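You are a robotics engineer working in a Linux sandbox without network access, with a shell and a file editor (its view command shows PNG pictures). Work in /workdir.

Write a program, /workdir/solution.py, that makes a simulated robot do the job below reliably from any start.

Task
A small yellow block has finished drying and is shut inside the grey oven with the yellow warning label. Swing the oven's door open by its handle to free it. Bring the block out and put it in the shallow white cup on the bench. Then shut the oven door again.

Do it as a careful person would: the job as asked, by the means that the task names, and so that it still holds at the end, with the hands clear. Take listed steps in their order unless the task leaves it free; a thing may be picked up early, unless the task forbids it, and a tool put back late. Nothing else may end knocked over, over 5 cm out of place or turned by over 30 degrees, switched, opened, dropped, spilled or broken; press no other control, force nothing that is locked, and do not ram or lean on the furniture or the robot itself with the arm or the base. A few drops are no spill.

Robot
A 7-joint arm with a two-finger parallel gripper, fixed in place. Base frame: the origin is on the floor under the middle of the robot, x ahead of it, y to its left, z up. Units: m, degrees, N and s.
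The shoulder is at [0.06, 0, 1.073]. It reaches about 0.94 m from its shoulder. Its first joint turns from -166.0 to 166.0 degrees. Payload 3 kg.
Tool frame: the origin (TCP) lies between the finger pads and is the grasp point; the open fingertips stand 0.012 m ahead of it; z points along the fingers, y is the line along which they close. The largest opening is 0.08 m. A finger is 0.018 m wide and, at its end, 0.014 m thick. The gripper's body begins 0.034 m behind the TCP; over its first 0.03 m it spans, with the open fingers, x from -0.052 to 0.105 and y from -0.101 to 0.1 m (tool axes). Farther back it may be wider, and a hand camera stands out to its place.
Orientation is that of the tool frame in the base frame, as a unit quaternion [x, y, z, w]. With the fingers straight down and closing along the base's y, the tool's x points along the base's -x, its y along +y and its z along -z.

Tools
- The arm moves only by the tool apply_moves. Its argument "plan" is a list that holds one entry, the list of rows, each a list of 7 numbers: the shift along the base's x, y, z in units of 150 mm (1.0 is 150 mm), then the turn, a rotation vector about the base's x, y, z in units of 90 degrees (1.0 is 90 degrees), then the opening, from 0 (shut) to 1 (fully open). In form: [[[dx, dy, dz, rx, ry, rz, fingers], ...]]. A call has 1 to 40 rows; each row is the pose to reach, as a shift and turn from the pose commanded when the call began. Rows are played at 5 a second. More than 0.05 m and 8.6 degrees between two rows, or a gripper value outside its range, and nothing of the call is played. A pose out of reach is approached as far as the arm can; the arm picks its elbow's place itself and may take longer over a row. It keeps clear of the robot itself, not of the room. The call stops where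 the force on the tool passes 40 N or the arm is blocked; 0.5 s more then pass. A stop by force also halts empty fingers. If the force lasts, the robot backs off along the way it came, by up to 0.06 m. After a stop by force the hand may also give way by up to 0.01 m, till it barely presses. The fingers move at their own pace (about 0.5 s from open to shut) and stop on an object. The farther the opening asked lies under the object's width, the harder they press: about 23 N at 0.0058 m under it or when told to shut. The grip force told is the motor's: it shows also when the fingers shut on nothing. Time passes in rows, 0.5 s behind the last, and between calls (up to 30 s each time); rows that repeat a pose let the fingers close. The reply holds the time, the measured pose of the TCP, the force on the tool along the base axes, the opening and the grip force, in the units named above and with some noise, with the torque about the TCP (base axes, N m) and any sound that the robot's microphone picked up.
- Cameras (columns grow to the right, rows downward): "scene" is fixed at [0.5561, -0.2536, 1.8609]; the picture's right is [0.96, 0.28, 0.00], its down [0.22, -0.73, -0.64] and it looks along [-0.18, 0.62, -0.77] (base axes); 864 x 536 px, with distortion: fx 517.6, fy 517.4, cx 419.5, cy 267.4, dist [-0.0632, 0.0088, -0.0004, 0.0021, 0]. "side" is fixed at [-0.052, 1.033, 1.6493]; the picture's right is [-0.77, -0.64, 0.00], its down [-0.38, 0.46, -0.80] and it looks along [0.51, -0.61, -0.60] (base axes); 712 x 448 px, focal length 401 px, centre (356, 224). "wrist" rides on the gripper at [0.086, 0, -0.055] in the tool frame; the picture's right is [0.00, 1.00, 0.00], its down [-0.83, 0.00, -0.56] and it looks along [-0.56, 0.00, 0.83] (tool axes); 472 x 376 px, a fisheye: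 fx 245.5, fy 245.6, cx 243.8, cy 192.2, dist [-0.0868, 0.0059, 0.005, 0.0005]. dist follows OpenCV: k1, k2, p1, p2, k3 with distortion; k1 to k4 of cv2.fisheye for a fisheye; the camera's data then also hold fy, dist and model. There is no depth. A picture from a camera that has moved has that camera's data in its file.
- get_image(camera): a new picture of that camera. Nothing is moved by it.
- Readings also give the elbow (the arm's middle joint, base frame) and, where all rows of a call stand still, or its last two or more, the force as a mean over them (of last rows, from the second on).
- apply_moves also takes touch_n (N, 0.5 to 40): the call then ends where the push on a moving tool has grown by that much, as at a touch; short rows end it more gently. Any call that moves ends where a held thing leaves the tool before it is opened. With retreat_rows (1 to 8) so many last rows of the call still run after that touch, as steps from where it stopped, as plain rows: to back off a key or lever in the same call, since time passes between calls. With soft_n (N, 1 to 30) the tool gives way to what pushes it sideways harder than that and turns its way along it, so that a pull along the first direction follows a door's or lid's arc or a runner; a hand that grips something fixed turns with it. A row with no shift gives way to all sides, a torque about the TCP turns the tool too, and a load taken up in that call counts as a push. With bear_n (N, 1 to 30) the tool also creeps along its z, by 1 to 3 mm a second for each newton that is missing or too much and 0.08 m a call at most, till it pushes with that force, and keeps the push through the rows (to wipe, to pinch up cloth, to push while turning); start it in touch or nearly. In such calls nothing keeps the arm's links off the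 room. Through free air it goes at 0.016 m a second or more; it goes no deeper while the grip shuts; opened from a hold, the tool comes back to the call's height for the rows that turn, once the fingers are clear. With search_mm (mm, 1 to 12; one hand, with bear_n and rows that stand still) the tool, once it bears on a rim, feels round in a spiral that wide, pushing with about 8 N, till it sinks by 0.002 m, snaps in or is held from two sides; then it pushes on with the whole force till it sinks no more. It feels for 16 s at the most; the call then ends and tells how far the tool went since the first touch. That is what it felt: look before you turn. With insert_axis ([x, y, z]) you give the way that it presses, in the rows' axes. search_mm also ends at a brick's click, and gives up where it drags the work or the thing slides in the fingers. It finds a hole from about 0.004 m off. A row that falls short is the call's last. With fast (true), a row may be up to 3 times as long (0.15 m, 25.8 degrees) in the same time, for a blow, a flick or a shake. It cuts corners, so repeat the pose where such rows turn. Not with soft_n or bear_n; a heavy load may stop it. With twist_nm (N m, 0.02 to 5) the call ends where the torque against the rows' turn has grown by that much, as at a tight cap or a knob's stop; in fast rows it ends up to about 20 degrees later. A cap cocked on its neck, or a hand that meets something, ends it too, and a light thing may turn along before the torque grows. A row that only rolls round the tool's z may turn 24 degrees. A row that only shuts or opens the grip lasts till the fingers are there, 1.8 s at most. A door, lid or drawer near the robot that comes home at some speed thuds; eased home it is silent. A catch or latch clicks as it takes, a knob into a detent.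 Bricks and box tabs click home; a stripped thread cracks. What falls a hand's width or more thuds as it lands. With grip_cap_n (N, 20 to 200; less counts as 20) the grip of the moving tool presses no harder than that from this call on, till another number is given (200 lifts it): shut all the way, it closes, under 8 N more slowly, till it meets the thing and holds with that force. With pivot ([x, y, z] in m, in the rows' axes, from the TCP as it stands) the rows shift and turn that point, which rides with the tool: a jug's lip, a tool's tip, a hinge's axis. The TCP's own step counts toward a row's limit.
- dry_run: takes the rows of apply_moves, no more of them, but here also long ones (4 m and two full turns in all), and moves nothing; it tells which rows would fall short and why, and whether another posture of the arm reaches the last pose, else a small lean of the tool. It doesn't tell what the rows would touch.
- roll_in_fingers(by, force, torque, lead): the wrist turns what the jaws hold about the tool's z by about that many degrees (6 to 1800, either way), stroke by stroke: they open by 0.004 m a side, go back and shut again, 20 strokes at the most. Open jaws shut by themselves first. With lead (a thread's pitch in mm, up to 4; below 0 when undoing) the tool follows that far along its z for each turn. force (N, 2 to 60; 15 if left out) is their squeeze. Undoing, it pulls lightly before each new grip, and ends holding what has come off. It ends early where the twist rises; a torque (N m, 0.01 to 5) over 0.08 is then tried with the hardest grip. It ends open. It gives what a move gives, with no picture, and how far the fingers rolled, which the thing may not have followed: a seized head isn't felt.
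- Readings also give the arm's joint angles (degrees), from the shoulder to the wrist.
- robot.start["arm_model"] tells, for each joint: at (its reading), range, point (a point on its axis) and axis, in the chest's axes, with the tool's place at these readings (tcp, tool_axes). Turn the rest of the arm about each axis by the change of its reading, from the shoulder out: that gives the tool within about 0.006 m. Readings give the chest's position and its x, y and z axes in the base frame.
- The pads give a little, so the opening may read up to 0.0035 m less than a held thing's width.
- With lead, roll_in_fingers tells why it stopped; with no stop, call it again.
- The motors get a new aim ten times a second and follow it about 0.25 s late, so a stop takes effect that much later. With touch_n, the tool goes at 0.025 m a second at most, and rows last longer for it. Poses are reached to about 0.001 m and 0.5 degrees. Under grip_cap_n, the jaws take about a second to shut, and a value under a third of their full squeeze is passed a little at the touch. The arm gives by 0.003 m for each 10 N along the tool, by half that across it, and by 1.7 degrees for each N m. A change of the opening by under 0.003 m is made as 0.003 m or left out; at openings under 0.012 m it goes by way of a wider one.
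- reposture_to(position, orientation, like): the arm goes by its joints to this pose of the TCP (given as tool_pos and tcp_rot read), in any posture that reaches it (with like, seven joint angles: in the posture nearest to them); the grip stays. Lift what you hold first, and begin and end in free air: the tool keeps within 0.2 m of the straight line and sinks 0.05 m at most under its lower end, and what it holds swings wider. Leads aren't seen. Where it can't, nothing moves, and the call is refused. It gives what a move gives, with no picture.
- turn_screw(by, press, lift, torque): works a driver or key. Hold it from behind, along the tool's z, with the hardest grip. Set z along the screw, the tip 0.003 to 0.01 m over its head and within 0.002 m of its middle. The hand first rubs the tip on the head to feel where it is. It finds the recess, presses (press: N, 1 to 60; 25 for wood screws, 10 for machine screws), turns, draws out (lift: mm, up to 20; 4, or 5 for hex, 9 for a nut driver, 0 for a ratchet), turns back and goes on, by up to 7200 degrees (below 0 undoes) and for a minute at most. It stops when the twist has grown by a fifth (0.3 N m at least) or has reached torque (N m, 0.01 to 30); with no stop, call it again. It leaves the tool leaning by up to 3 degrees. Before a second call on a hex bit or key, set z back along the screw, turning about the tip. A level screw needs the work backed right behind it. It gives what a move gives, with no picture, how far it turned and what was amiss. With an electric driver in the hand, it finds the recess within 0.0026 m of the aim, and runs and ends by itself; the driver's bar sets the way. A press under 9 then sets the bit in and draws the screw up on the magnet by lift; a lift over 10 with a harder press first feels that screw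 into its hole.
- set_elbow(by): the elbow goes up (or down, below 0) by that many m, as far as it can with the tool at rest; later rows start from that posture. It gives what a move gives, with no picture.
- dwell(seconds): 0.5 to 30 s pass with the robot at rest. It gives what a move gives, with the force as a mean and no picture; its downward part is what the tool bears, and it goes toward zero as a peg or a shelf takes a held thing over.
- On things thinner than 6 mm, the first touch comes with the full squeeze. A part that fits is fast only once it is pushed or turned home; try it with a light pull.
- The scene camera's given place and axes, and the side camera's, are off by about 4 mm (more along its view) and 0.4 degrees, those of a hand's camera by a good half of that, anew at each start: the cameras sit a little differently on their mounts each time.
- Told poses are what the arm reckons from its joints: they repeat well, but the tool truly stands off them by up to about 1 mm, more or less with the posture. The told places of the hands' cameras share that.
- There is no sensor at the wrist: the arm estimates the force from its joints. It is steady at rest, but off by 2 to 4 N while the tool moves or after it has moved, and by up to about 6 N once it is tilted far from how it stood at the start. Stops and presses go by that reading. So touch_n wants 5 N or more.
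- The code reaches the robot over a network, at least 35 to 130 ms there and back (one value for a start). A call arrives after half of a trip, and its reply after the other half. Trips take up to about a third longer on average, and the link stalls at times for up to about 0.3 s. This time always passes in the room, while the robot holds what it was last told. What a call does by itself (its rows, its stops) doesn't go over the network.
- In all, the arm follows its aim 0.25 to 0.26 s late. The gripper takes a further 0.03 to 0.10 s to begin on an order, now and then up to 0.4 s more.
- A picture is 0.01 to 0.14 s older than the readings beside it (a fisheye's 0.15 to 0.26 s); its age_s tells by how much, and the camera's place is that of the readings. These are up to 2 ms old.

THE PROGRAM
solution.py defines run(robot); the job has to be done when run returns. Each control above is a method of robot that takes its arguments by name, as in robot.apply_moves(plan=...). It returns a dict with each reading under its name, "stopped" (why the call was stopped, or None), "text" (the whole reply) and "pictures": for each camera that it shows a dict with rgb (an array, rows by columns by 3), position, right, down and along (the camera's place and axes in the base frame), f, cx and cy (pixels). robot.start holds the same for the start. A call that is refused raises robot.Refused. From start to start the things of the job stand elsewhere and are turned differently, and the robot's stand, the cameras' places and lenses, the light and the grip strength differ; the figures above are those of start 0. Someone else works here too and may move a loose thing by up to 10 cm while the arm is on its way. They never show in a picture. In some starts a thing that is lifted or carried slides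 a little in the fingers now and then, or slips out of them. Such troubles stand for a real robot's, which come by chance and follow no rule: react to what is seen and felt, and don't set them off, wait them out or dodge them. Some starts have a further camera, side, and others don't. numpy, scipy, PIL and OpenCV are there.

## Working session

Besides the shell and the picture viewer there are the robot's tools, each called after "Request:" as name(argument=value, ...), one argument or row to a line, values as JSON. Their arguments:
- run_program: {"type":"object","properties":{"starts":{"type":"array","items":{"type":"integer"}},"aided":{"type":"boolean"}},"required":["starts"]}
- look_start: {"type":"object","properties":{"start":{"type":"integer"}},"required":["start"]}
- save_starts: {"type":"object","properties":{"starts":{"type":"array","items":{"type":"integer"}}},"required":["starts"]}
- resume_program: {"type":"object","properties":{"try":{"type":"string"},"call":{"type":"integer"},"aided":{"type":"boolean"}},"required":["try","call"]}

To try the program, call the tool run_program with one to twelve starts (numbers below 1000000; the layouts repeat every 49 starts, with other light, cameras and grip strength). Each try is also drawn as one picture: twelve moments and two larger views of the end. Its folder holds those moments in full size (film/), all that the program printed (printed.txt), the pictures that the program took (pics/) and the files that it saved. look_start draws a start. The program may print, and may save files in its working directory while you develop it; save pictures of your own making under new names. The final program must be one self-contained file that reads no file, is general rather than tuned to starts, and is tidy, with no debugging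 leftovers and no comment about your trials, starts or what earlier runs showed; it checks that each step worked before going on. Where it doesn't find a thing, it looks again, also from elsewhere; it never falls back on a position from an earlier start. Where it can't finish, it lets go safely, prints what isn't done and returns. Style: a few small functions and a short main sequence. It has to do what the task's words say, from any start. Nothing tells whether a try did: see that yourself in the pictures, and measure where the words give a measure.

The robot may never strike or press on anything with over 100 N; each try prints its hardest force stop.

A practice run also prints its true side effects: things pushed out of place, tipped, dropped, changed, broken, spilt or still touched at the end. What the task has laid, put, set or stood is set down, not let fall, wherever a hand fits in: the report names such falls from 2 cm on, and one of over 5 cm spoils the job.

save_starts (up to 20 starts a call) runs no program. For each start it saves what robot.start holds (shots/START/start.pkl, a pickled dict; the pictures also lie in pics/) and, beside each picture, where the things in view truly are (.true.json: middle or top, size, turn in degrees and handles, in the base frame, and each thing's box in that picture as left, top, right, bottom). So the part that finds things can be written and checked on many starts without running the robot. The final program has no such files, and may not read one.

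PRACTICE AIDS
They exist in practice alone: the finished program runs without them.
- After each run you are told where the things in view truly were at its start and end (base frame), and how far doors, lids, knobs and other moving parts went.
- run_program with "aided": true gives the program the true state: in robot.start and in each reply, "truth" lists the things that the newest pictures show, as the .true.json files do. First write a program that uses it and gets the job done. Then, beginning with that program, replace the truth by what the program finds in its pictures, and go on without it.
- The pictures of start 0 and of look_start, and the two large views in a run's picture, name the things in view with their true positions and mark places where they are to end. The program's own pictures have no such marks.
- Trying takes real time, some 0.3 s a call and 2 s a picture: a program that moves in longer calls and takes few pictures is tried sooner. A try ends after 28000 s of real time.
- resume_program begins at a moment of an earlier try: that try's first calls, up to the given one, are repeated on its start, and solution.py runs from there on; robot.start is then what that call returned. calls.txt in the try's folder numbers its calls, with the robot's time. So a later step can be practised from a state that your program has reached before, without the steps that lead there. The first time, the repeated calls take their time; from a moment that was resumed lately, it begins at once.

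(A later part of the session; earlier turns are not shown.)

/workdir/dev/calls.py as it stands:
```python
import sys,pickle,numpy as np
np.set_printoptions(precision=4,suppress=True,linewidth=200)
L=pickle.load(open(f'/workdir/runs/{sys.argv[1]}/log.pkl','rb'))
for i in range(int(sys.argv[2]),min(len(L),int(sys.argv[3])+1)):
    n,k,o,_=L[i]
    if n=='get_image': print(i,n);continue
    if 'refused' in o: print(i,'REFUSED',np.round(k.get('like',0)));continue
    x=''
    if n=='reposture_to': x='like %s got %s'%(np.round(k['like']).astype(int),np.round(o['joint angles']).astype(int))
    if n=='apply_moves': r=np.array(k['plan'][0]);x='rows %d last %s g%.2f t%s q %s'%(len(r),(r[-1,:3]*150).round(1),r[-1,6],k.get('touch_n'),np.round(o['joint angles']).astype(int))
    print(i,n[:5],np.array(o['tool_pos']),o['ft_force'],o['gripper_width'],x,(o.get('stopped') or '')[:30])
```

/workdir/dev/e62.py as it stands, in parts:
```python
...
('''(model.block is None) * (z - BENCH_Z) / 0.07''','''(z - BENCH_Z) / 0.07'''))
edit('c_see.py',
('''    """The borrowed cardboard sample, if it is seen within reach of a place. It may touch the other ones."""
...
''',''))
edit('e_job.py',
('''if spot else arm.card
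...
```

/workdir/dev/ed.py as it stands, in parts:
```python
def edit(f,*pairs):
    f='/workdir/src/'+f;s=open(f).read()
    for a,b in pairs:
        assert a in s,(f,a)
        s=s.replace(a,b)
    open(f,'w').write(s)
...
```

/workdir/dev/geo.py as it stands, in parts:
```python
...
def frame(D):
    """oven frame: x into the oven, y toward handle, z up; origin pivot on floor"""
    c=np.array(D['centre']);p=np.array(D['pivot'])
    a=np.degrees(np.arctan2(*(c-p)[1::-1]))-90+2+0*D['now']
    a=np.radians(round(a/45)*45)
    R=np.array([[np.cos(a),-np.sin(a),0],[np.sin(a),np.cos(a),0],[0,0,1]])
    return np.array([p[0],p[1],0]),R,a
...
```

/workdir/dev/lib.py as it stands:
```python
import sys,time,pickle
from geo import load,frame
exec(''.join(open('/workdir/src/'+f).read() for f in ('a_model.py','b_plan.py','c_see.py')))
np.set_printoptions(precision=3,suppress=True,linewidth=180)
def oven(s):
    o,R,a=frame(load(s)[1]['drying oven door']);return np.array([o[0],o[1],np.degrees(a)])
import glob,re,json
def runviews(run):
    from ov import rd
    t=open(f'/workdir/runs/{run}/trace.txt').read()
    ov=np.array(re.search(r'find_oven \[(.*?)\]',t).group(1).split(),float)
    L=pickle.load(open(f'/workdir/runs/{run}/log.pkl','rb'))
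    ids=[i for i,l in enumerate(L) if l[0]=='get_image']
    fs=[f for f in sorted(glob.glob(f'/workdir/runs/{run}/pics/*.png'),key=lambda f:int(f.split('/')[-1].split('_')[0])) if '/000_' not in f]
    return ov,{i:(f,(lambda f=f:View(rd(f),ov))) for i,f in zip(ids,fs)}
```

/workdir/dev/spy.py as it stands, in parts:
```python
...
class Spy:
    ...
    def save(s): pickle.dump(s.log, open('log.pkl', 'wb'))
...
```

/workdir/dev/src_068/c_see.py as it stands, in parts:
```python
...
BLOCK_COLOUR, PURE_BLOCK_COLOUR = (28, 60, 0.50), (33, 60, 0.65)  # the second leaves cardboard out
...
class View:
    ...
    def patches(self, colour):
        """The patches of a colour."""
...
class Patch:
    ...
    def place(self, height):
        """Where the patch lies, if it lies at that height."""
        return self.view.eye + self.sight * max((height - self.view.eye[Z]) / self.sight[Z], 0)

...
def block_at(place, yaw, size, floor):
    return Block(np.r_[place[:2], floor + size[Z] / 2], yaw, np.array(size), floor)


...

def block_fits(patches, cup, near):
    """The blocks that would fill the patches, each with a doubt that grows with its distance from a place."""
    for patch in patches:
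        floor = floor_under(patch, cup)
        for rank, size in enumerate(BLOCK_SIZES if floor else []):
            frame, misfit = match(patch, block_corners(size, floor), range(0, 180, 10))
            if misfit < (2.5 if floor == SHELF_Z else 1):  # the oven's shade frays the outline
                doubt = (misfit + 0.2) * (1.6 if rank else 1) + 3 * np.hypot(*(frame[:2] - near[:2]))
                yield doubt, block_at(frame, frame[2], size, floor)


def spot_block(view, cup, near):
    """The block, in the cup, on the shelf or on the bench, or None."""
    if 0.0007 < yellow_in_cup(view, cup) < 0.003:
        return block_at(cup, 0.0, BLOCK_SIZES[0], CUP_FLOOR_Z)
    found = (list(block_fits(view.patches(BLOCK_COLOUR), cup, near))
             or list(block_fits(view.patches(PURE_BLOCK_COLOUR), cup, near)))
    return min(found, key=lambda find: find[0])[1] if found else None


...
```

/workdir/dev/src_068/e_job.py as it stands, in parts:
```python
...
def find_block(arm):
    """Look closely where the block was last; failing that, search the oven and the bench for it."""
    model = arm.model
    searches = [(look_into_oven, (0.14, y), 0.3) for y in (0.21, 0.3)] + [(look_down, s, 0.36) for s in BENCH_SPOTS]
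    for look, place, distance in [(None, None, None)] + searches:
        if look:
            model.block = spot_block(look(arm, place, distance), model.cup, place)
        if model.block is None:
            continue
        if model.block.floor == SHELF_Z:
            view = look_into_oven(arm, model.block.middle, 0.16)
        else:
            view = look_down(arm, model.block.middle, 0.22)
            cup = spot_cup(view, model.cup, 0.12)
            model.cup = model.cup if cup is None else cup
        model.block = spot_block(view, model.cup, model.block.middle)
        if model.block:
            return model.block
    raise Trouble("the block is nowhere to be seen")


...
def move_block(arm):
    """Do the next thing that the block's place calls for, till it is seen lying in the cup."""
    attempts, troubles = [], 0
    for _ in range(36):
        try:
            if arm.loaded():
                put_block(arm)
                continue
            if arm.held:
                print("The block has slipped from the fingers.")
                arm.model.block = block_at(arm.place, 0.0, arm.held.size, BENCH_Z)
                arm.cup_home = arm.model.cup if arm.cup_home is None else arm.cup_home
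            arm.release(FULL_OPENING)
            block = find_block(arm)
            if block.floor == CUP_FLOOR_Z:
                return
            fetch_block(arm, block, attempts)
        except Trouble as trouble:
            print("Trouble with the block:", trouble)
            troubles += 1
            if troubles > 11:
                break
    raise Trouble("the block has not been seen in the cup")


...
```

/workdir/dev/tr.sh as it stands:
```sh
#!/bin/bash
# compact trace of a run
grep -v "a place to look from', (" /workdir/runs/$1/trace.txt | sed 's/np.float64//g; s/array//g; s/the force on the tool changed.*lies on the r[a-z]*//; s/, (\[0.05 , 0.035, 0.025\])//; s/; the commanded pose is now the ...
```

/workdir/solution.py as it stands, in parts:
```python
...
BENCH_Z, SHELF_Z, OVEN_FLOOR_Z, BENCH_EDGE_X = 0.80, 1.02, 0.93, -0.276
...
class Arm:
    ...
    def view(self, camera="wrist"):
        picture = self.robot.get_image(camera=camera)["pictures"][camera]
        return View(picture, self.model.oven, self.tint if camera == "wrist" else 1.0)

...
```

View /workdir/runs/068_start375/film.png

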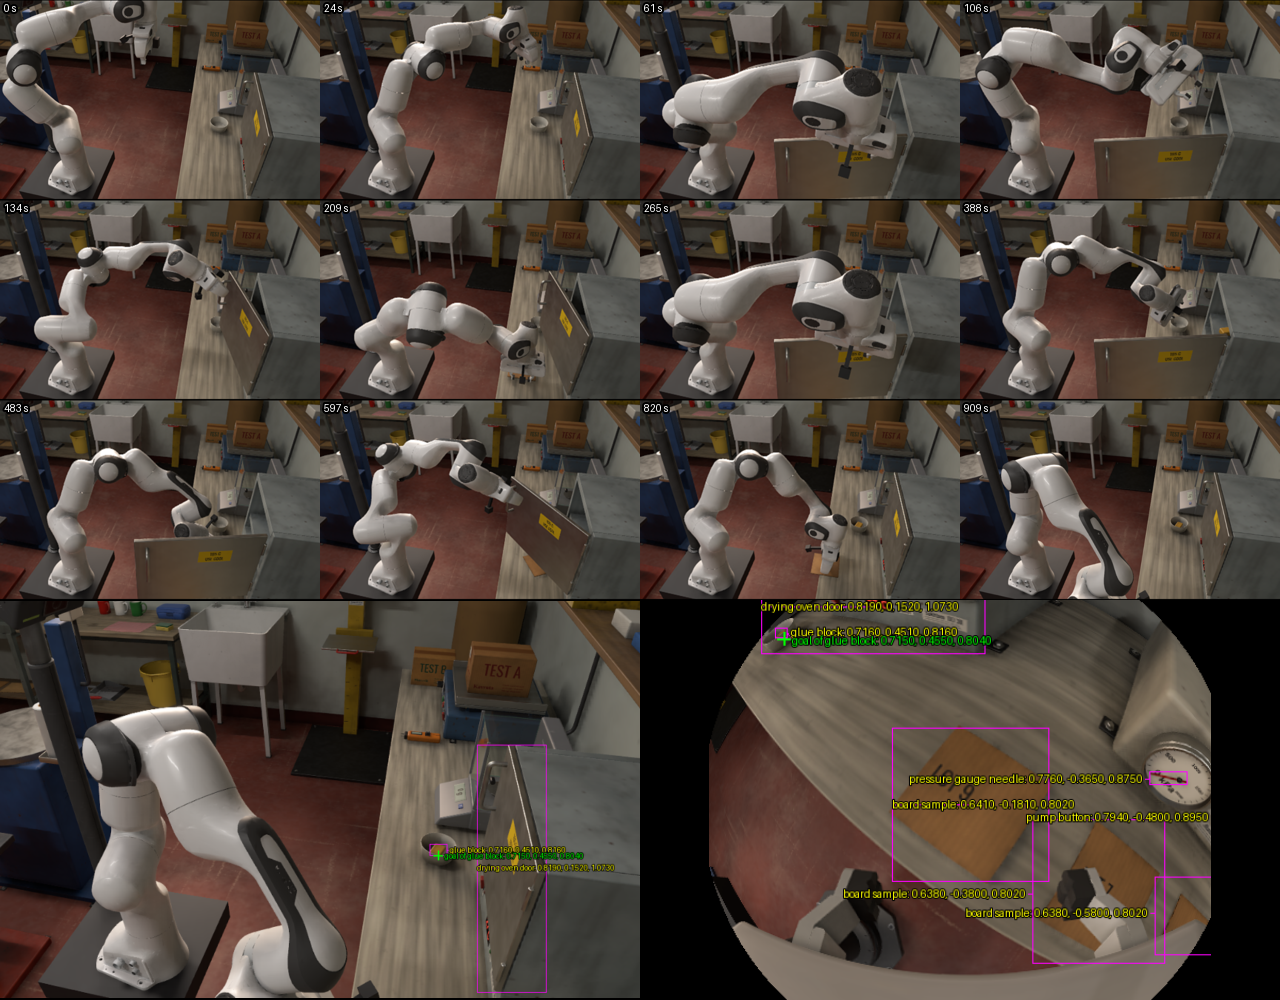

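```bash
cd /workdir/dev; python calls.py 068_start375 180 192 | cut -c1-200; ./tr.sh 068_start380 140 | grep -v "STOP.* 5 stopped\|spot_door\|spot_cup" | sed -n 22,42p; cat > c65.py <<'E'
from lib import *
from PIL import Image,ImageDraw
def sheet(items,cols=4):
    ims=[]
    for run,i in items:
        ov,V=runviews(run);im=Image.open(V[i][0]).convert('RGB');ImageDraw.Draw(im).text((5,5),f'{run} {i}',fill='white');ims.append(im)
    W,H=ims[0].size;o=Image.new('RGB',(W*min(cols,len(ims)),H*((len(ims)-1)//cols+1)))
    for k,im in enumerate(ims):o.paste(im,(k%cols*W,k//cols*H))
    o.save('t.png')
if __name__=='__main__':
    sheet([(sys.argv[1],int(i)) for i in sys.argv[2:]])
E
python c65.py 068_start375 184 196 224
```

```text
180 apply [0.889  0.1967 1.0418] [0.0, 4.9, -1.7] 0.0346 rows 3 last [0. 0. 0.] g0.00 tNone q [ 38  48 -35  74  62  27 -45] 
181 apply [0.8904 0.1964 1.0512] [1.9, 5.8, -1.6] 0.0346 rows 2 last [ 0.3 -0.1  9.6] g0.00 tNone q [ 39  48 -36  74  60  28 -44] 
182 apply [0.8596 0.1853 1.0672] [2.1, 5.2, -0.7] 0.0 rows 11 last [-83.9 -32.4  54.9] g0.00 tNone q [ 43  41 -38  84  62  26 -48] stopped in row 4: the held thi
183 apply [0.8595 0.1852 1.0672] [2.0, 7.5, -2.0] 0.0796 rows 3 last [0. 0. 0.] g1.00 tNone q [ 43  41 -38  84  62  26 -48] 
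184 get_image
185 apply [0.8595 0.1852 1.0672] [2.0, 7.5, -2.1] 0.0688 rows 3 last [0. 0. 0.] g0.86 tNone q [ 43  41 -38  84  62  26 -48] 
186 repos [0.701  0.3781 1.1008] [2.0, 5.2, -0.8] 0.0688 like [ 55  21 -26 103  68  21 -51] got [ 55  21 -26 103  68  21 -51] 
187 repos [0.6812 0.3889 1.0427] [0.8, 6.0, 1.0] 0.0688 like [ 55  24 -25 104  64  24 -51] got [ 55  24 -24 104  64  24 -52] 
188 repos [0.8078 0.1499 1.1055] [4.0, 5.8, 0.7] 0.0688 like [ 47  27 -41  97  63  26 -59] got [ 44  26 -37  98  61  25 -58] 
189 apply [0.8489 0.1655 1.0744] [3.7, 6.0, -0.1] 0.0688 rows 4 last [ 40.8  16.8 -31.9] g0.86 t12 q [ 39  36 -34  87  63  26 -56] 
190 apply [0.8791 0.1806 1.0541] [1.4, 5.0, -0.5] 0.0688 rows 4 last [ 39.8  20.5 -33.1] g0.86 t12 q [ 36  43 -32  78  64  27 -55] stopped in row 4: the force on
191 apply [0.8077 0.1479 1.1058] [1.6, 3.3, -1.5] 0.0688 rows 10 last [-71.2 -31.9  51.9] g0.86 tNone q [ 42  26 -35  98  59  24 -57] 
192 apply [0.8078 0.1481 1.1055] [1.5, 4.0, -2.0] 0.0796 rows 3 last [0. 0. 0.] g1.00 tNone q [ 42  26 -35  98  59  24 -57] 
132 slide ('Fmax 2', 0.06) 2.1s
137 spot_card Card(x=(-0.25729999637294254), y=(0.1964936436008224), yaw=(-0.2570313505369768), quarters=np.int64(0)) 0.0s
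137 plan ('take the card', ((1.0), [0.842], [103, 73, -48, 152, -119, 53, -45])) 1.0s
159 stroke ('Fmax 4', 0.0034) 3.1s
170 rake ('Fmax 3', 0.0304) 56.0s
177 spot_block (([0.067, 0.249, 1.032]), 166) 0.1s
177 plan ('take the block', ((2.3), [2.258, 0.47, 41.314, -0.283, 40.478, 2.778, 0.003], [18, 29, -7, 86, -28, 31, 46])) 1.6s
189 take_block ('Fmax 3', 0.035) 2.0s
189 plan ('set the block down', ((1.6), [-0.101, 0.291, -3.667, -5.143, 0.001], [24, 34, -13, 108, -41, 6, 58])) 0.9s
  STOP 194 apply_moves 6 stopped in row 14:  [0.7, -0.3, 1.4] 0.0346
196 put_block ('Fmax 2', 0.0395) 3.1s
201 spot_block (([-0.106,  0.291,  0.812]), -4) 0.1s
201 plan ('take the block', ((0.3), [-0.107, 0.06, 17.832, -0.38, 90.0, 0.207, 0.003], [12, 31, 3, 101, -14, 32, 31])) 1.7s
  STOP 211 apply_moves None stopped in row 10: the held thing left the tool [0.7, 0.1, 0.5] 0.0
211 take_block TROUBLE the arm was stopped on its way: stopped in row 10: the held thing left the tool
216 spot_block (([-0.107,  0.293,  0.812]), -1) 0.1s
216 plan ('take the block', ((0.3), [0.371, 0.056, 17.966, -0.127, 90.0, 0.924, 0.003], [4, 32, 12, 101, -21, 32, 31])) 1.7s
  STOP 222 apply_moves 12 stopped in row 4:  [1.5, 0.8, 2.9] 0.0695
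223 take_block TROUBLE the arm was stopped on its way: stopped in row 4: 's line, as far along as the tool got
228 spot_block (([-0.121,  0.351,  0.812]), 0) 0.1s
228 plan ('take the block', ((0.3), [0.092, 0.021, 17.687, -0.47, 90.0, 0.448, 0.003], [8, 33, 14, 99, -24, 34, 37])) 1.8s
```

View /workdir/dev/t.png

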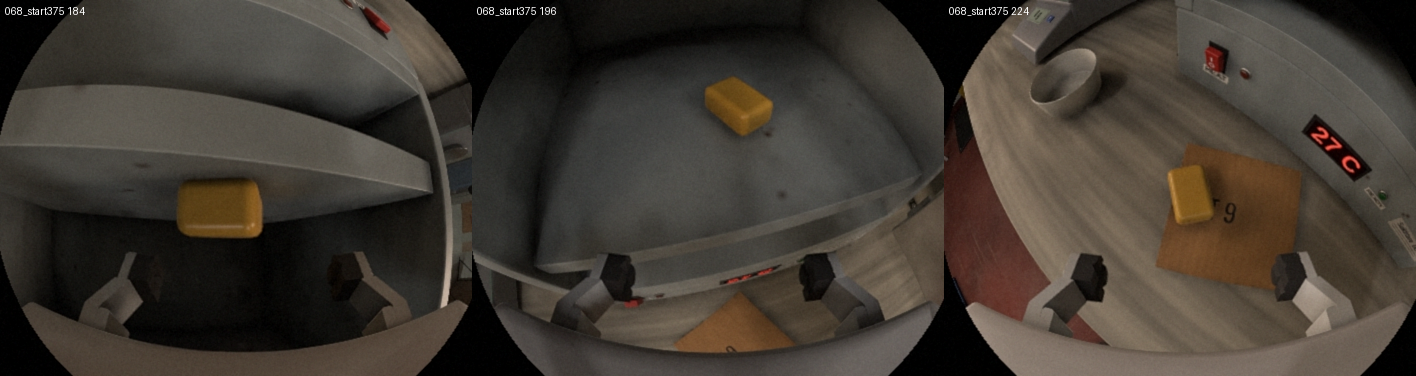

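```bash
cd /workdir/dev; cat > e63.py <<'E'
from ed import *
edit('c_see.py',
('''def block_fits(patches, cup, near):
    """The blocks that would fill the patches, each with a doubt that grows with its distance from a place."""
''','''def block_fits(patches, cup, near, reach):
    """The blocks within reach of a place that would fill the patches, each with its doubt."""
'''),
('''            if misfit < (2.5 if floor == SHELF_Z else 1):  # the oven's shade frays the outline
                doubt = (misfit + 0.2) * (1.6 if rank else 1) + 3 * np.hypot(*(frame[:2] - near[:2]))
                yield doubt, block_at(frame, frame[2], size, floor)
''','''            away = np.hypot(*(frame[:2] - near[:2]))
            if away < reach and misfit < (2.5 if floor == SHELF_Z else 1):  # the oven's shade frays the outline
                yield (misfit + 0.2) * (1.6 if rank else 1) + 3 * away, block_at(frame, frame[2], size, floor)
'''),
('''def spot_block(view, cup, near):
    """The block, in the cup, on the shelf or on the bench, or None."""
''','''def spot_block(view, cup, near, reach):
    """The block, in the cup or else on the shelf or the bench within reach of a place, or None."""
'''),
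('''block_fits(view.patches(BLOCK_COLOUR), cup, near))''','''block_fits(view.patches(BLOCK_COLOUR), cup, near, reach))'''),
('''block_fits(view.patches(PURE_BLOCK_COLOUR), cup, near))''','''block_fits(view.patches(PURE_BLOCK_COLOUR), cup, near, reach))'''))
edit('e_job.py',
('''model.cup, place)
''','''model.cup, place, 0.45)
'''),
('''spot_block(view, model.cup, model.block.middle)''','''spot_block(view, model.cup, model.block.middle, 0.15)'''),
('''                arm.cup_home = arm.model.cup if arm.cup_home is None else arm.cup_home
''','''                arm.cup_home = arm.model.cup if arm.cup_home is None else arm.cup_home
                attempts.clear()
'''))
E
python e63.py; cd ..; cat src/*.py dev/spy2.py > solution.py; python -c "exec(open('solution.py').read().split('# ---- practice')[0])"; python -c "print([49*21+l for l in (1,5,11,12,19,25,29,32,37)],[49*22+l for l in (1,5,11,12,19,25,29,32,37)],[49*23+l for l in (1,5,11,12,19,25,29,32,37)])"
```

```text
[1030, 1034, 1040, 1041, 1048, 1054, 1058, 1061, 1066] [1079, 1083, 1089, 1090, 1097, 1103, 1107, 1110, 1115] [1128, 1132, 1138, 1139, 1146, 1152, 1156, 1159, 1164]
```

Request:
run_program(
  starts=[1030,1034,1040,1041,1048,1054,1058,1061,1066,1079,1083,1089],
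)

```text
start 1030: the program ran to its end; ended at 1474 s after 745 calls; force stops 0; side effects: sample tipped; sample on the floor; sample was pushed out of place; sample was dropped, not set down; picture: runs/069_start1030/film.png
truly, at the start (base frame, m): drying oven door middle [0.869, 0.152, 1.073], turned to 0.0 degrees (shut 0.0, open 110.0); glue cup top [0.802, 0.45, 0.804], turned 108.0 degrees
truly, at the end (base frame, m): drying oven door middle [0.869, 0.152, 1.073], turned to -0.0 degrees (shut 0.0, open 110.0); glue block middle [0.805, 0.451, 0.816], turned 27.0 degrees; glue cup top [0.802, 0.45, 0.804], turned 108.0 degrees; pressure gauge needle middle [0.826, -0.365, 0.875], turned to -0.0 degrees (shut 0.0, open 270.0); board sample middle [0.688, -0.38, 0.802], turned -90.0 degrees; pump button middle [0.844, -0.48, 0.895], slid to -0.0 (shut 0.0, open 0.003); gauge zero button middle [0.844, -0.54, 0.895], slid to -0.0 (shut 0.0, open 0.003); sample clamp ring middle [0.988, -0.48, 1.042], slid to 0.0 (shut 0.0, open 0.042); board sample middle [0.688, -0.58, 0.802], turned -90.0 degrees; board strength tester power switch middle [0.843, -0.605, 0.894], turned to -12.0 degrees (shut -12.0, open 12.0); sample clamp lever middle [1.025, -0.48, 1.232], turned to 0.0 degrees (shut 0.0, open 80.0)
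truly, parts that move: drying oven door turns from 0 (shut) to 110 (open) degrees: 0 at the start, 0 to 105.5 on the way, -0 at the end; small made-up carton front flap turns from 0 (shut) to 150 (open) degrees: 100 at the start, 100 to 100 on the way, 100 at the end; drying oven power switch turns from -12 (shut) to 12 (open) degrees: -12 at the start, -12 to -12 on the way, -12 at the end; sample balance side door slides from 0 (shut) to 108 (open) mm: 0 at the start, 0 to 0 on the way, 0 at the end; sample balance tare button slides from 0 (shut) to 2 (open) mm: -0 at the start, -0 to -0 on the way, -0 at the end; pressure gauge needle turns from 0 (shut) to 270 (open) degrees: -0 at the start, -0 to -0 on the way, -0 at the end; sample clamp lever turns from 0 (shut) to 80 (open) degrees: 0 at the start, 0 to 0 on the way, 0 at the end; small made-up carton left flap turns from 0 (shut) to 150 (open) degrees: 100 at the start, 100 to 100 on the way, 100 at the end
Trouble with the block: the arm was stopped on its way: stopped in row 7: the force on the tool changed by as much as was asked; the commanded pose now lies on the row's line, as far along as the tool got
Trouble with the block: the arm was stopped on its way: stopped in row 6: the held thing left the tool; the commanded pose is now the measured one
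The block has slipped from the fingers.
Trouble with the block: the arm was stopped on its way: stopped in row 6: the held thing left the tool; the commanded pose is now the measured one
The block has slipped from the fingers.
Trouble with the block: the arm was stopped on its way: stopped in row 6: the held thing left the tool; the commanded pose is now the measured one
The block has slipped from the fingers.
The block lies in the cup and the oven is shut.
Trouble with the cardboard sample: the arm was stopped on its way: the held thing left the tool; the commanded pose is now the measured one
Trouble with the cardboard sample: the cardboard sample is nowhere to be seen
Trouble with the cardboard sample: the cardboard sample is nowhere to be seen
Trouble with the cardboard sample: the cardboard sample is nowhere to be seen
Trouble with the cardboard sample: the cardboard sample is nowhere to be seen
Trouble with the cardboard sample: the cardboard sample is nowhere to be seen
Trouble with the cardboard sample: the cardboard sample is nowhere to be seen
Trouble with the cardboard sample: the cardboard sample is nowhere to be seen
Trouble with the cardboard sample: the cardboard sample is nowhere to be seen
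Trouble with the cardboard sample: the cardboard sample is nowhere to be seen
Trouble with the cardboard sample: the cardboard sample is nowhere to be seen
Not done: put the cardboard sample back (it does not lie as it did).

start 1034: the program ran to its end; ended at 664 s after 304 calls; force stops 0; side effects: none; picture: runs/069_start1034/film.png
truly, at the start (base frame, m): drying oven door middle [0.869, 0.202, 1.073], turned to 0.0 degrees (shut 0.0, open 110.0); glue cup top [0.648, 0.496, 0.804], turned -154.0 degrees
truly, at the end (base frame, m): drying oven door middle [0.869, 0.202, 1.073], turned to -0.0 degrees (shut 0.0, open 110.0); glue block middle [0.651, 0.497, 0.816], turned -21.0 degrees; glue cup top [0.648, 0.496, 0.804], turned -155.0 degrees; board sample middle [0.691, -0.131, 0.802], turned -90.0 degrees; pressure gauge needle middle [0.826, -0.315, 0.875], turned to -0.0 degrees (shut 0.0, open 270.0); board sample middle [0.688, -0.33, 0.802], turned -90.0 degrees; pump button middle [0.844, -0.43, 0.895], slid to -0.0 (shut 0.0, open 0.003); gauge zero button middle [0.844, -0.49, 0.895], slid to -0.0 (shut 0.0, open 0.003); sample clamp ring middle [0.988, -0.43, 1.042], slid to 0.0 (shut 0.0, open 0.042)
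truly, parts that move: drying oven door turns from 0 (shut) to 110 (open) degrees: 0 at the start, 0 to 105.4 on the way, -0 at the end; drying oven power switch turns from -12 (shut) to 12 (open) degrees: -12 at the start, -12 to -12 on the way, -12 at the end; small made-up carton front flap turns from 0 (shut) to 150 (open) degrees: 100 at the start, 100 to 100 on the way, 100 at the end; sample balance side door slides from 0 (shut) to 108 (open) mm: 0 at the start, 0 to 0 on the way, 0 at the end; sample balance tare button slides from 0 (shut) to 2 (open) mm: -0 at the start, -0 to -0 on the way, -0 at the end; pressure gauge needle turns from 0 (shut) to 270 (open) degrees: -0 at the start, -0 to -0 on the way, -0 at the end; sample clamp lever turns from 0 (shut) to 80 (open) degrees: 0 at the start, 0 to 0 on the way, 0 at the end; pump button slides from 0 (shut) to 3 (open) mm: -0 at the start, -0 to -0 on the way, -0 at the end
Trouble with the block: the block is not where it was
The block lies in the cup and the oven is shut.

start 1040: the program ran to its end; ended at 631 s after 288 calls; force stops 0; side effects: none; picture: runs/069_start1040/film.png
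truly, at the start (base frame, m): drying oven door middle [0.869, 0.202, 1.073], turned to 0.0 degrees (shut 0.0, open 110.0); glue cup top [0.74, 0.425, 0.804], turned -79.0 degrees
truly, at the end (base frame, m): drying oven door middle [0.869, 0.202, 1.073], turned to -0.0 degrees (shut 0.0, open 110.0); glue block middle [0.739, 0.427, 0.816], turned 99.0 degrees; glue cup top [0.74, 0.426, 0.804], turned -78.0 degrees; board sample middle [0.692, -0.131, 0.802], turned -91.0 degrees; board sample middle [0.688, -0.33, 0.802], turned -90.0 degrees; pressure gauge needle middle [0.826, -0.315, 0.875], turned to -0.0 degrees (shut 0.0, open 270.0); pump button middle [0.844, -0.43, 0.895], slid to -0.0 (shut 0.0, open 0.003); gauge zero button middle [0.844, -0.49, 0.895], slid to -0.0 (shut 0.0, open 0.003); board sample middle [0.688, -0.53, 0.802], turned -90.0 degrees
truly, parts that move: drying oven door turns from 0 (shut) to 110 (open) degrees: 0 at the start, 0 to 105 on the way, -0 at the end; small made-up carton front flap turns from 0 (shut) to 150 (open) degrees: 100 at the start, 100 to 100 on the way, 100 at the end; drying oven power switch turns from -12 (shut) to 12 (open) degrees: -12 at the start, -12 to -12 on the way, -12 at the end; sample balance side door slides from 0 (shut) to 108 (open) mm: 0 at the start, 0 to 0 on the way, 0 at the end; sample balance tare button slides from 0 (shut) to 2 (open) mm: -0 at the start, -0 to -0 on the way, -0 at the end; pressure gauge needle turns from 0 (shut) to 270 (open) degrees: -0 at the start, -0 to -0 on the way, -0 at the end; sample clamp lever turns from 0 (shut) to 80 (open) degrees: 0 at the start, 0 to 0 on the way, 0 at the end; pump button slides from 0 (shut) to 3 (open) mm: -0 at the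 start, -0 to -0 on the way, -0 at the end
The block lies in the cup and the oven is shut.

start 1041: the program ran to its end; ended at 650 s after 295 calls; force stops 0; side effects: none; picture: runs/069_start1041/film.png
truly, at the start (base frame, m): drying oven door middle [0.819, 0.152, 1.073], turned to 0.0 degrees (shut 0.0, open 110.0); glue cup top [0.63, 0.514, 0.804], turned -11.0 degrees
truly, at the end (base frame, m): drying oven door middle [0.819, 0.152, 1.073], turned to -0.0 degrees (shut 0.0, open 110.0); glue block middle [0.628, 0.515, 0.816], turned -152.0 degrees; glue cup top [0.63, 0.514, 0.804], turned -11.0 degrees; board sample middle [0.64, -0.179, 0.802], turned -90.0 degrees; board sample middle [0.638, -0.38, 0.802], turned -90.0 degrees; pressure gauge needle middle [0.776, -0.365, 0.875], turned to -0.0 degrees (shut 0.0, open 270.0); pump button middle [0.794, -0.48, 0.895], slid to -0.0 (shut 0.0, open 0.003); gauge zero button middle [0.794, -0.54, 0.895], slid to -0.0 (shut 0.0, open 0.003); board sample middle [0.638, -0.58, 0.802], turned -90.0 degrees
truly, parts that move: drying oven door turns from 0 (shut) to 110 (open) degrees: 0 at the start, 0 to 104.5 on the way, -0 at the end; small made-up carton front flap turns from 0 (shut) to 150 (open) degrees: 100 at the start, 100 to 100 on the way, 100 at the end; drying oven power switch turns from -12 (shut) to 12 (open) degrees: -12 at the start, -12 to -12 on the way, -12 at the end; sample balance side door slides from 0 (shut) to 108 (open) mm: 0 at the start, 0 to 0 on the way, 0 at the end; sample balance tare button slides from 0 (shut) to 2 (open) mm: -0 at the start, -0 to -0 on the way, -0 at the end; pressure gauge needle turns from 0 (shut) to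 270 (open) degrees: -0 at the start, -0 to -0 on the way, -0 at the end; small made-up carton right flap turns from 0 (shut) to 150 (open) degrees: 100 at the start, 100 to 100 on the way, 100 at the end; sample clamp lever turns from 0 (shut) to 80 (open) degrees: 0 at the start, 0 to 0 on the way, 0 at the end
The block lies in the cup and the oven is shut.

start 1048: the program ran to its end; ended at 650 s after 291 calls; force stops 0; side effects: none; picture: runs/069_start1048/film.png
truly, at the start (base frame, m): drying oven door middle [0.869, 0.152, 1.073], turned to 0.0 degrees (shut 0.0, open 110.0); glue cup top [0.734, 0.408, 0.804], turned -107.0 degrees
truly, at the end (base frame, m): drying oven door middle [0.869, 0.152, 1.073], turned to -0.0 degrees (shut 0.0, open 110.0); glue block middle [0.737, 0.407, 0.816], turned -167.0 degrees; glue cup top [0.734, 0.408, 0.804], turned -107.0 degrees; board sample middle [0.693, -0.181, 0.802], turned -90.0 degrees; board sample middle [0.688, -0.38, 0.802], turned -90.0 degrees; pressure gauge needle middle [0.826, -0.365, 0.875], turned to -0.0 degrees (shut 0.0, open 270.0); pump button middle [0.844, -0.48, 0.895], slid to -0.0 (shut 0.0, open 0.003); gauge zero button middle [0.844, -0.54, 0.895], slid to -0.0 (shut 0.0, open 0.003); board sample middle [0.688, -0.58, 0.802], turned -90.0 degrees
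truly, parts that move: drying oven door turns from 0 (shut) to 110 (open) degrees: 0 at the start, 0 to 105.5 on the way, -0 at the end; small made-up carton front flap turns from 0 (shut) to 150 (open) degrees: 100 at the start, 100 to 100 on the way, 100 at the end; drying oven power switch turns from -12 (shut) to 12 (open) degrees: -12 at the start, -12 to -12 on the way, -12 at the end; sample balance side door slides from 0 (shut) to 108 (open) mm: 0 at the start, 0 to 0 on the way, 0 at the end; sample balance tare button slides from 0 (shut) to 2 (open) mm: -0 at the start, -0 to -0 on the way, -0 at the end; sample clamp lever turns from 0 (shut) to 80 (open) degrees: 0 at the start, 0 to 0 on the way, 0 at the end; pressure gauge needle turns from 0 (shut) to 270 (open) degrees: -0 at the start, -0 to -0 on the way, -0 at the end; pump button slides from 0 (shut) to 3 (open) mm: -0 at the start, -0 to -0 on the way, -0 at the end
The block lies in the cup and the oven is shut.

start 1054: the program ran to its end; ended at 672 s after 305 calls; force stops 0; side effects: none; picture: runs/069_start1054/film.png
truly, at the start (base frame, m): drying oven door middle [0.869, 0.102, 1.073], turned to 0.0 degrees (shut 0.0, open 110.0); glue cup top [0.795, 0.286, 0.804], turned 83.0 degrees
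truly, at the end (base frame, m): drying oven door middle [0.869, 0.102, 1.073], turned to 0.0 degrees (shut 0.0, open 110.0); glue block middle [0.797, 0.288, 0.816], turned -157.0 degrees; glue cup top [0.795, 0.286, 0.804], turned 83.0 degrees; board sample middle [0.694, -0.232, 0.802], turned -90.0 degrees; board sample middle [0.688, -0.43, 0.802], turned -90.0 degrees; pressure gauge needle middle [0.826, -0.415, 0.875], turned to -0.0 degrees (shut 0.0, open 270.0); pump button middle [0.844, -0.53, 0.895], slid to -0.0 (shut 0.0, open 0.003); gauge zero button middle [0.844, -0.59, 0.895], slid to -0.0 (shut 0.0, open 0.003); board sample middle [0.688, -0.63, 0.802], turned -90.0 degrees; board strength tester power switch middle [0.843, -0.655, 0.894], turned to -12.0 degrees (shut -12.0, open 12.0); sample clamp ring middle [0.988, -0.53, 1.042], slid to 0.0 (shut 0.0, open 0.042)
truly, parts that move: drying oven door turns from 0 (shut) to 110 (open) degrees: 0 at the start, 0 to 105.4 on the way, 0 at the end; drying oven power switch turns from -12 (shut) to 12 (open) degrees: -12 at the start, -12 to -12 on the way, -12 at the end; sample balance side door slides from 0 (shut) to 108 (open) mm: 0 at the start, 0 to 0 on the way, 0 at the end; sample balance tare button slides from 0 (shut) to 2 (open) mm: -0 at the start, -0 to -0 on the way, -0 at the end; pump button slides from 0 (shut) to 3 (open) mm: -0 at the start, -0 to -0 on the way, -0 at the end; gauge zero button slides from 0 (shut) to 3 (open) mm: -0 at the start, -0 to -0 on the way, -0 at the end; sample clamp ring slides from 0 (shut) to 42 (open) mm: 0 at the start, 0 to 0 on the way, 0 at the end; board strength tester power switch turns from -12 (shut) to 12 (open) degrees: -12 at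 the start, -12 to -12 on the way, -12 at the end
The block lies in the cup and the oven is shut.

start 1058: the program ran to its end; ended at 916 s after 407 calls; force stops 0; side effects: none; picture: runs/069_start1058/film.png
truly, at the start (base frame, m): drying oven door middle [0.651, -0.506, 1.073], turned to 0.0 degrees (shut 0.0, open 110.0); glue cup top [0.85, -0.243, 0.804], turned 39.0 degrees
truly, at the end (base frame, m): drying oven door middle [0.651, -0.506, 1.073], turned to 0.0 degrees (shut 0.0, open 110.0); glue block middle [0.85, -0.246, 0.816], turned -153.0 degrees; glue cup top [0.85, -0.243, 0.804], turned 39.0 degrees; board sample middle [0.29, -0.619, 0.802], turned -135.0 degrees; board sample middle [0.147, -0.755, 0.802], turned -135.0 degrees; pressure gauge needle middle [0.256, -0.842, 0.875], turned to -0.0 degrees (shut 0.0, open 270.0); pump button middle [0.187, -0.936, 0.895], slid to -0.0 (shut 0.0, open 0.003); board sample middle [0.006, -0.897, 0.802], turned -135.0 degrees; board strength tester power switch middle [0.097, -1.024, 0.894], turned to -12.0 degrees (shut -12.0, open 12.0)
truly, parts that move: drying oven door turns from 0 (shut) to 110 (open) degrees: 0 at the start, 0 to 105.1 on the way, 0 at the end; small made-up carton front flap turns from 0 (shut) to 150 (open) degrees: 100 at the start, 100 to 100 on the way, 100 at the end; drying oven power switch turns from -12 (shut) to 12 (open) degrees: -12 at the start, -12 to -12 on the way, -12 at the end; small made-up carton right flap turns from 0 (shut) to 150 (open) degrees: 100 at the start, 100 to 100 on the way, 100 at the end; sample balance side door slides from 0 (shut) to 108 (open) mm: 0 at the start, 0 to 0 on the way, 0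 at the end; sample balance tare button slides from 0 (shut) to 2 (open) mm: -0 at the start, -0 to -0 on the way, -0 at the end; pressure gauge needle turns from 0 (shut) to 270 (open) degrees: -0 at the start, -0 to -0 on the way, -0 at the end; pump button slides from 0 (shut) to 3 (open) mm: -0 at the start, -0 to -0 on the way, -0 at the end
Trouble with the block: the arm was stopped on its way: the held thing left the tool; the commanded pose is now the measured one
Trouble with the block: the arm was stopped on its way: stopped in row 10: the held thing left the tool; the commanded pose is now the measured one
The block has slipped from the fingers.
The block lies in the cup and the oven is shut.

start 1061: the program ran to its end; ended at 679 s after 314 calls; force stops 0; side effects: none; picture: runs/069_start1061/film.png
truly, at the start (base frame, m): drying oven door middle [0.819, 0.152, 1.073], turned to 0.0 degrees (shut 0.0, open 110.0); glue cup top [0.715, 0.455, 0.804], turned -91.0 degrees
truly, at the end (base frame, m): drying oven door middle [0.819, 0.152, 1.073], turned to -0.0 degrees (shut 0.0, open 110.0); glue block middle [0.716, 0.453, 0.816], turned 41.0 degrees; glue cup top [0.715, 0.455, 0.804], turned -91.0 degrees; board sample middle [0.643, -0.181, 0.802], turned -90.0 degrees; board sample middle [0.638, -0.38, 0.802], turned -90.0 degrees; pressure gauge needle middle [0.776, -0.365, 0.875], turned to -0.0 degrees (shut 0.0, open 270.0); pump button middle [0.794, -0.48, 0.895], slid to -0.0 (shut 0.0, open 0.003); gauge zero button middle [0.794, -0.54, 0.895], slid to -0.0 (shut 0.0, open 0.003); board sample middle [0.638, -0.58, 0.802], turned -90.0 degrees
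truly, parts that move: drying oven door turns from 0 (shut) to 110 (open) degrees: 0 at the start, 0 to 104.6 on the way, -0 at the end; small made-up carton front flap turns from 0 (shut) to 150 (open) degrees: 100 at the start, 100 to 100 on the way, 100 at the end; drying oven power switch turns from -12 (shut) to 12 (open) degrees: -12 at the start, -12 to -12 on the way, -12 at the end; sample balance side door slides from 0 (shut) to 108 (open) mm: 0 at the start, 0 to 0 on the way, 0 at the end; sample balance tare button slides from 0 (shut) to 2 (open) mm: -0 at the start, -0 to -0 on the way, -0 at the end; sample clamp lever turns from 0 (shut) to 80 (open) degrees: 0 at the start, 0 to 0 on the way, 0 at the end; pressure gauge needle turns from 0 (shut) to 270 (open) degrees: -0 at the start, -0 to -0 on the way, -0 at the end; pump button slides from 0 (shut) to 3 (open) mm: -0 at the start, -0 to -0 on the way, -0 at the end
Trouble with the block: the block is not where it was
The block lies in the cup and the oven is shut.

start 1066: the program ran to its end; ended at 637 s after 300 calls; force stops 0; side effects: none; picture: runs/069_start1066/film.png
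truly, at the start (base frame, m): drying oven door middle [0.869, 0.102, 1.073], turned to 0.0 degrees (shut 0.0, open 110.0); glue cup top [0.663, 0.422, 0.804], turned 8.0 degrees
truly, at the end (base frame, m): drying oven door middle [0.869, 0.102, 1.073], turned to 0.0 degrees (shut 0.0, open 110.0); glue block middle [0.667, 0.422, 0.816], turned 13.0 degrees; glue cup top [0.663, 0.422, 0.804], turned 8.0 degrees; board sample middle [0.691, -0.229, 0.802], turned -90.0 degrees; pressure gauge needle middle [0.826, -0.415, 0.875], turned to -0.0 degrees (shut 0.0, open 270.0); board sample middle [0.688, -0.43, 0.802], turned -90.0 degrees; sample clamp ring middle [0.988, -0.53, 1.042], slid to 0.0 (shut 0.0, open 0.042)
truly, parts that move: drying oven door turns from 0 (shut) to 110 (open) degrees: 0 at the start, 0 to 104.7 on the way, 0 at the end; small made-up carton front flap turns from 0 (shut) to 150 (open) degrees: 100 at the start, 100 to 100 on the way, 100 at the end; drying oven power switch turns from -12 (shut) to 12 (open) degrees: -12 at the start, -12 to -12 on the way, -12 at the end; small made-up carton right flap turns from 0 (shut) to 150 (open) degrees: 100 at the start, 100 to 100 on the way, 100 at the end; sample balance side door slides from 0 (shut) to 108 (open) mm: 0 at the start, 0 to 0 on the way, 0 at the end; sample balance tare button slides from 0 (shut) to 2 (open) mm: -0 at the start, -0 to -0 on the way, -0 at the end; pressure gauge needle turns from 0 (shut) to 270 (open) degrees: -0 at the start, -0 to -0 on the way, -0 at the end; pump button slides from 0 (shut) to 3 (open) mm: -0 at the start, -0 to -0 on the way, -0 at the end
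The block lies in the cup and the oven is shut.

start 1079: the program ran to its end; ended at 640 s after 288 calls; force stops 0; side effects: none; picture: runs/069_start1079/film.png
truly, at the start (base frame, m): drying oven door middle [0.869, 0.152, 1.073], turned to 0.0 degrees (shut 0.0, open 110.0); glue cup top [0.802, 0.45, 0.804], turned 108.0 degrees
truly, at the end (base frame, m): drying oven door middle [0.869, 0.152, 1.073], turned to -0.0 degrees (shut 0.0, open 110.0); glue block middle [0.803, 0.453, 0.816], turned 20.0 degrees; glue cup top [0.802, 0.45, 0.804], turned 108.0 degrees; board sample middle [0.689, -0.18, 0.802], turned -90.0 degrees; pressure gauge needle middle [0.826, -0.365, 0.875], turned to -0.0 degrees (shut 0.0, open 270.0); board sample middle [0.688, -0.38, 0.802], turned -90.0 degrees; pump button middle [0.844, -0.48, 0.895], slid to -0.0 (shut 0.0, open 0.003); gauge zero button middle [0.844, -0.54, 0.895], slid to -0.0 (shut 0.0, open 0.003)
truly, parts that move: drying oven door turns from 0 (shut) to 110 (open) degrees: 0 at the start, 0 to 104.7 on the way, -0 at the end; small made-up carton front flap turns from 0 (shut) to 150 (open) degrees: 100 at the start, 100 to 100 on the way, 100 at the end; drying oven power switch turns from -12 (shut) to 12 (open) degrees: -12 at the start, -12 to -12 on the way, -12 at the end; sample balance side door slides from 0 (shut) to 108 (open) mm: 0 at the start, 0 to 0 on the way, 0 at the end; sample balance tare button slides from 0 (shut) to 2 (open) mm: -0 at the start, -0 to -0 on the way, -0 at the end; drying oven wall switch turns from -12 (shut) to 12 (open) degrees: 12 at the start, 12 to 12 on the way, 12 at the end; pressure gauge needle turns from 0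 (shut) to 270 (open) degrees: -0 at the start, -0 to -0 on the way, -0 at the end; pump button slides from 0 (shut) to 3 (open) mm: -0 at the start, -0 to -0 on the way, -0 at the end
The block lies in the cup and the oven is shut.

start 1083: the program ran to its end; ended at 647 s after 291 calls; force stops 0; side effects: none; picture: runs/069_start1083/film.png
truly, at the start (base frame, m): drying oven door middle [0.869, 0.202, 1.073], turned to 0.0 degrees (shut 0.0, open 110.0); glue cup top [0.648, 0.496, 0.804], turned -154.0 degrees
truly, at the end (base frame, m): drying oven door middle [0.868, 0.202, 1.073], turned to 0.0 degrees (shut 0.0, open 110.0); glue block middle [0.648, 0.499, 0.816], turned -25.0 degrees; glue cup top [0.648, 0.498, 0.804], turned -155.0 degrees; board sample middle [0.691, -0.13, 0.802], turned -90.0 degrees; board sample middle [0.688, -0.33, 0.802], turned -90.0 degrees; pressure gauge needle middle [0.826, -0.315, 0.875], turned to -0.0 degrees (shut 0.0, open 270.0); pump button middle [0.844, -0.43, 0.895], slid to -0.0 (shut 0.0, open 0.003); gauge zero button middle [0.844, -0.49, 0.895], slid to -0.0 (shut 0.0, open 0.003); board sample middle [0.688, -0.53, 0.802], turned -90.0 degrees
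truly, parts that move: drying oven door turns from 0 (shut) to 110 (open) degrees: 0 at the start, 0 to 104.5 on the way, 0 at the end; small made-up carton front flap turns from 0 (shut) to 150 (open) degrees: 100 at the start, 100 to 100 on the way, 100 at the end; drying oven power switch turns from -12 (shut) to 12 (open) degrees: -12 at the start, -12 to -12 on the way, -12 at the end; sample balance side door slides from 0 (shut) to 108 (open) mm: 0 at the start, 0 to 0 on the way, 0 at the end; sample balance tare button slides from 0 (shut) to 2 (open) mm: -0 at the start, -0 to -0 on the way, -0 at the end; pressure gauge needle turns from 0 (shut) to 270 (open) degrees: -0 at the start, -0 to -0 on the way, -0 at the end; pump button slides from 0 (shut) to 3 (open) mm: -0 at the start, -0 to -0 on the way, -0 at the end; gauge zero button slides from 0 (shut) to 3 (open) mm: -0 at the start, -0 to -0 on the way, -0 at the end
The block lies in the cup and the oven is shut.

start 1089: the program ran to its end; ended at 1253 s after 617 calls; force stops 1, the hardest at 40 N; side effects: glue cup tipped; glue cup was pushed out of place; sample was pushed out of place; glue block was dropped, not set down; glue cup was dropped, not set down; picture: runs/069_start1089/film.png
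truly, at the start (base frame, m): drying oven door middle [0.869, 0.202, 1.073], turned to 0.0 degrees (shut 0.0, open 110.0); glue cup top [0.74, 0.425, 0.804], turned -79.0 degrees
truly, at the end (base frame, m): drying oven door middle [0.65, -0.023, 1.073], turned to 95.3 degrees (shut 0.0, open 110.0); glue block middle [0.924, -0.104, 0.812], turned -20.0 degrees; glue cup top [0.661, -0.049, 0.845], turned -17.0 degrees; pressure gauge needle middle [0.826, -0.315, 0.875], turned to -0.0 degrees (shut 0.0, open 270.0); board sample middle [0.688, -0.33, 0.802], turned -90.0 degrees; pump button middle [0.844, -0.43, 0.895], slid to -0.0 (shut 0.0, open 0.003); glue cup middle [0.655, -0.066, 0.847], turned -17.0 degrees; gauge zero button middle [0.844, -0.49, 0.895], slid to -0.0 (shut 0.0, open 0.003); sample clamp ring middle [0.988, -0.43, 1.042], slid to 0.0 (shut 0.0, open 0.042); board strength tester power switch middle [0.843, -0.555, 0.894], turned to -12.0 degrees (shut -12.0, open 12.0); board sample middle [0.688, -0.53, 0.802], turned -90.0 degrees; sample clamp lever middle [1.025, -0.43, 1.232], turned to 0.0 degrees (shut 0.0, open 80.0)
truly, parts that move: drying oven door turns from 0 (shut) to 110 (open) degrees: 0 at the start, 0 to 104.8 on the way, 95.3 at the end; drying oven power switch turns from -12 (shut) to 12 (open) degrees: -12 at the start, -12 to -12 on the way, -12 at the end; small made-up carton front flap turns from 0 (shut) to 150 (open) degrees: 100 at the start, 100 to 100 on the way, 100 at the end; sample balance side door slides from 0 (shut) to 108 (open) mm: 0 at the start, 0 to 0 on the way, 0 at the end; sample balance tare button slides from 0 (shut) to 2 (open) mm: -0 at the start, -0 to -0 on the way, -0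 at the end; pressure gauge needle turns from 0 (shut) to 270 (open) degrees: -0 at the start, -0 to -0 on the way, -0 at the end; sample clamp lever turns from 0 (shut) to 80 (open) degrees: 0 at the start, 0 to 0 on the way, 0 at the end; pump button slides from 0 (shut) to 3 (open) mm: -0 at the start, -0 to -0 on the way, -0 at the end
Trouble with the block: the arm was stopped on its way: the held thing left the tool; the commanded pose is now the measured one
The block has slipped from the fingers.
Trouble with the block: the arm was stopped on its way: the held thing left the tool; the commanded pose is now the measured one
The block has slipped from the fingers.
Trouble with the block: the arm was stopped on its way: the force on the tool passed its limit at 40 N (the readings are from after the stop); the commanded pose is now the measured one
Trouble with the block: the cup is nowhere to be seen
Trouble with the block: the cup is nowhere to be seen
Trouble with the block: the cup is nowhere to be seen
Trouble with the block: the cup is nowhere to be seen
Trouble with the block: the cup is nowhere to be seen
Trouble with the block: the cup is nowhere to be seen
Trouble with the block: the cup is nowhere to be seen
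Trouble with the block: the cup is nowhere to be seen
Trouble with the block: the cup is nowhere to be seen
The block is still in the fingers: the cup is nowhere to be seen
Not done: put the block into the cup, shut the door (the block has not been seen in the cup).
Trouble with the cardboard sample: there is no clear way to slide a thing along the bench
Trouble with the cardboard sample: there is no clear way to slide a thing along the bench
Trouble with the cardboard sample: there is no clear way to slide a thing along the bench
Trouble with the cardboard sample: there is no clear way to slide a thing along the bench
Trouble with the cardboard sample: there is no clear way to slide a thing along the bench
Trouble with the cardboard sample: there is no clear way to slide a thing along the bench
Trouble with the cardboard sample: there is no clear way to slide a thing along the bench
Trouble with the cardboard sample: there is no clear way to slide a thing along the bench
Trouble with the cardboard sample: there is no clear way to slide a thing along the bench
Trouble with the cardboard sample: there is no clear way to slide a thing along the bench
Trouble with the cardboard sample: there is no clear way to slide a thing along the bench
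Trouble with the cardboard sample: there is no clear way to slide a thing along the bench
The block is still in the fingers: the cup is nowhere to be seen
Not done: put the cardboard sample back (it does not lie as it did).
```

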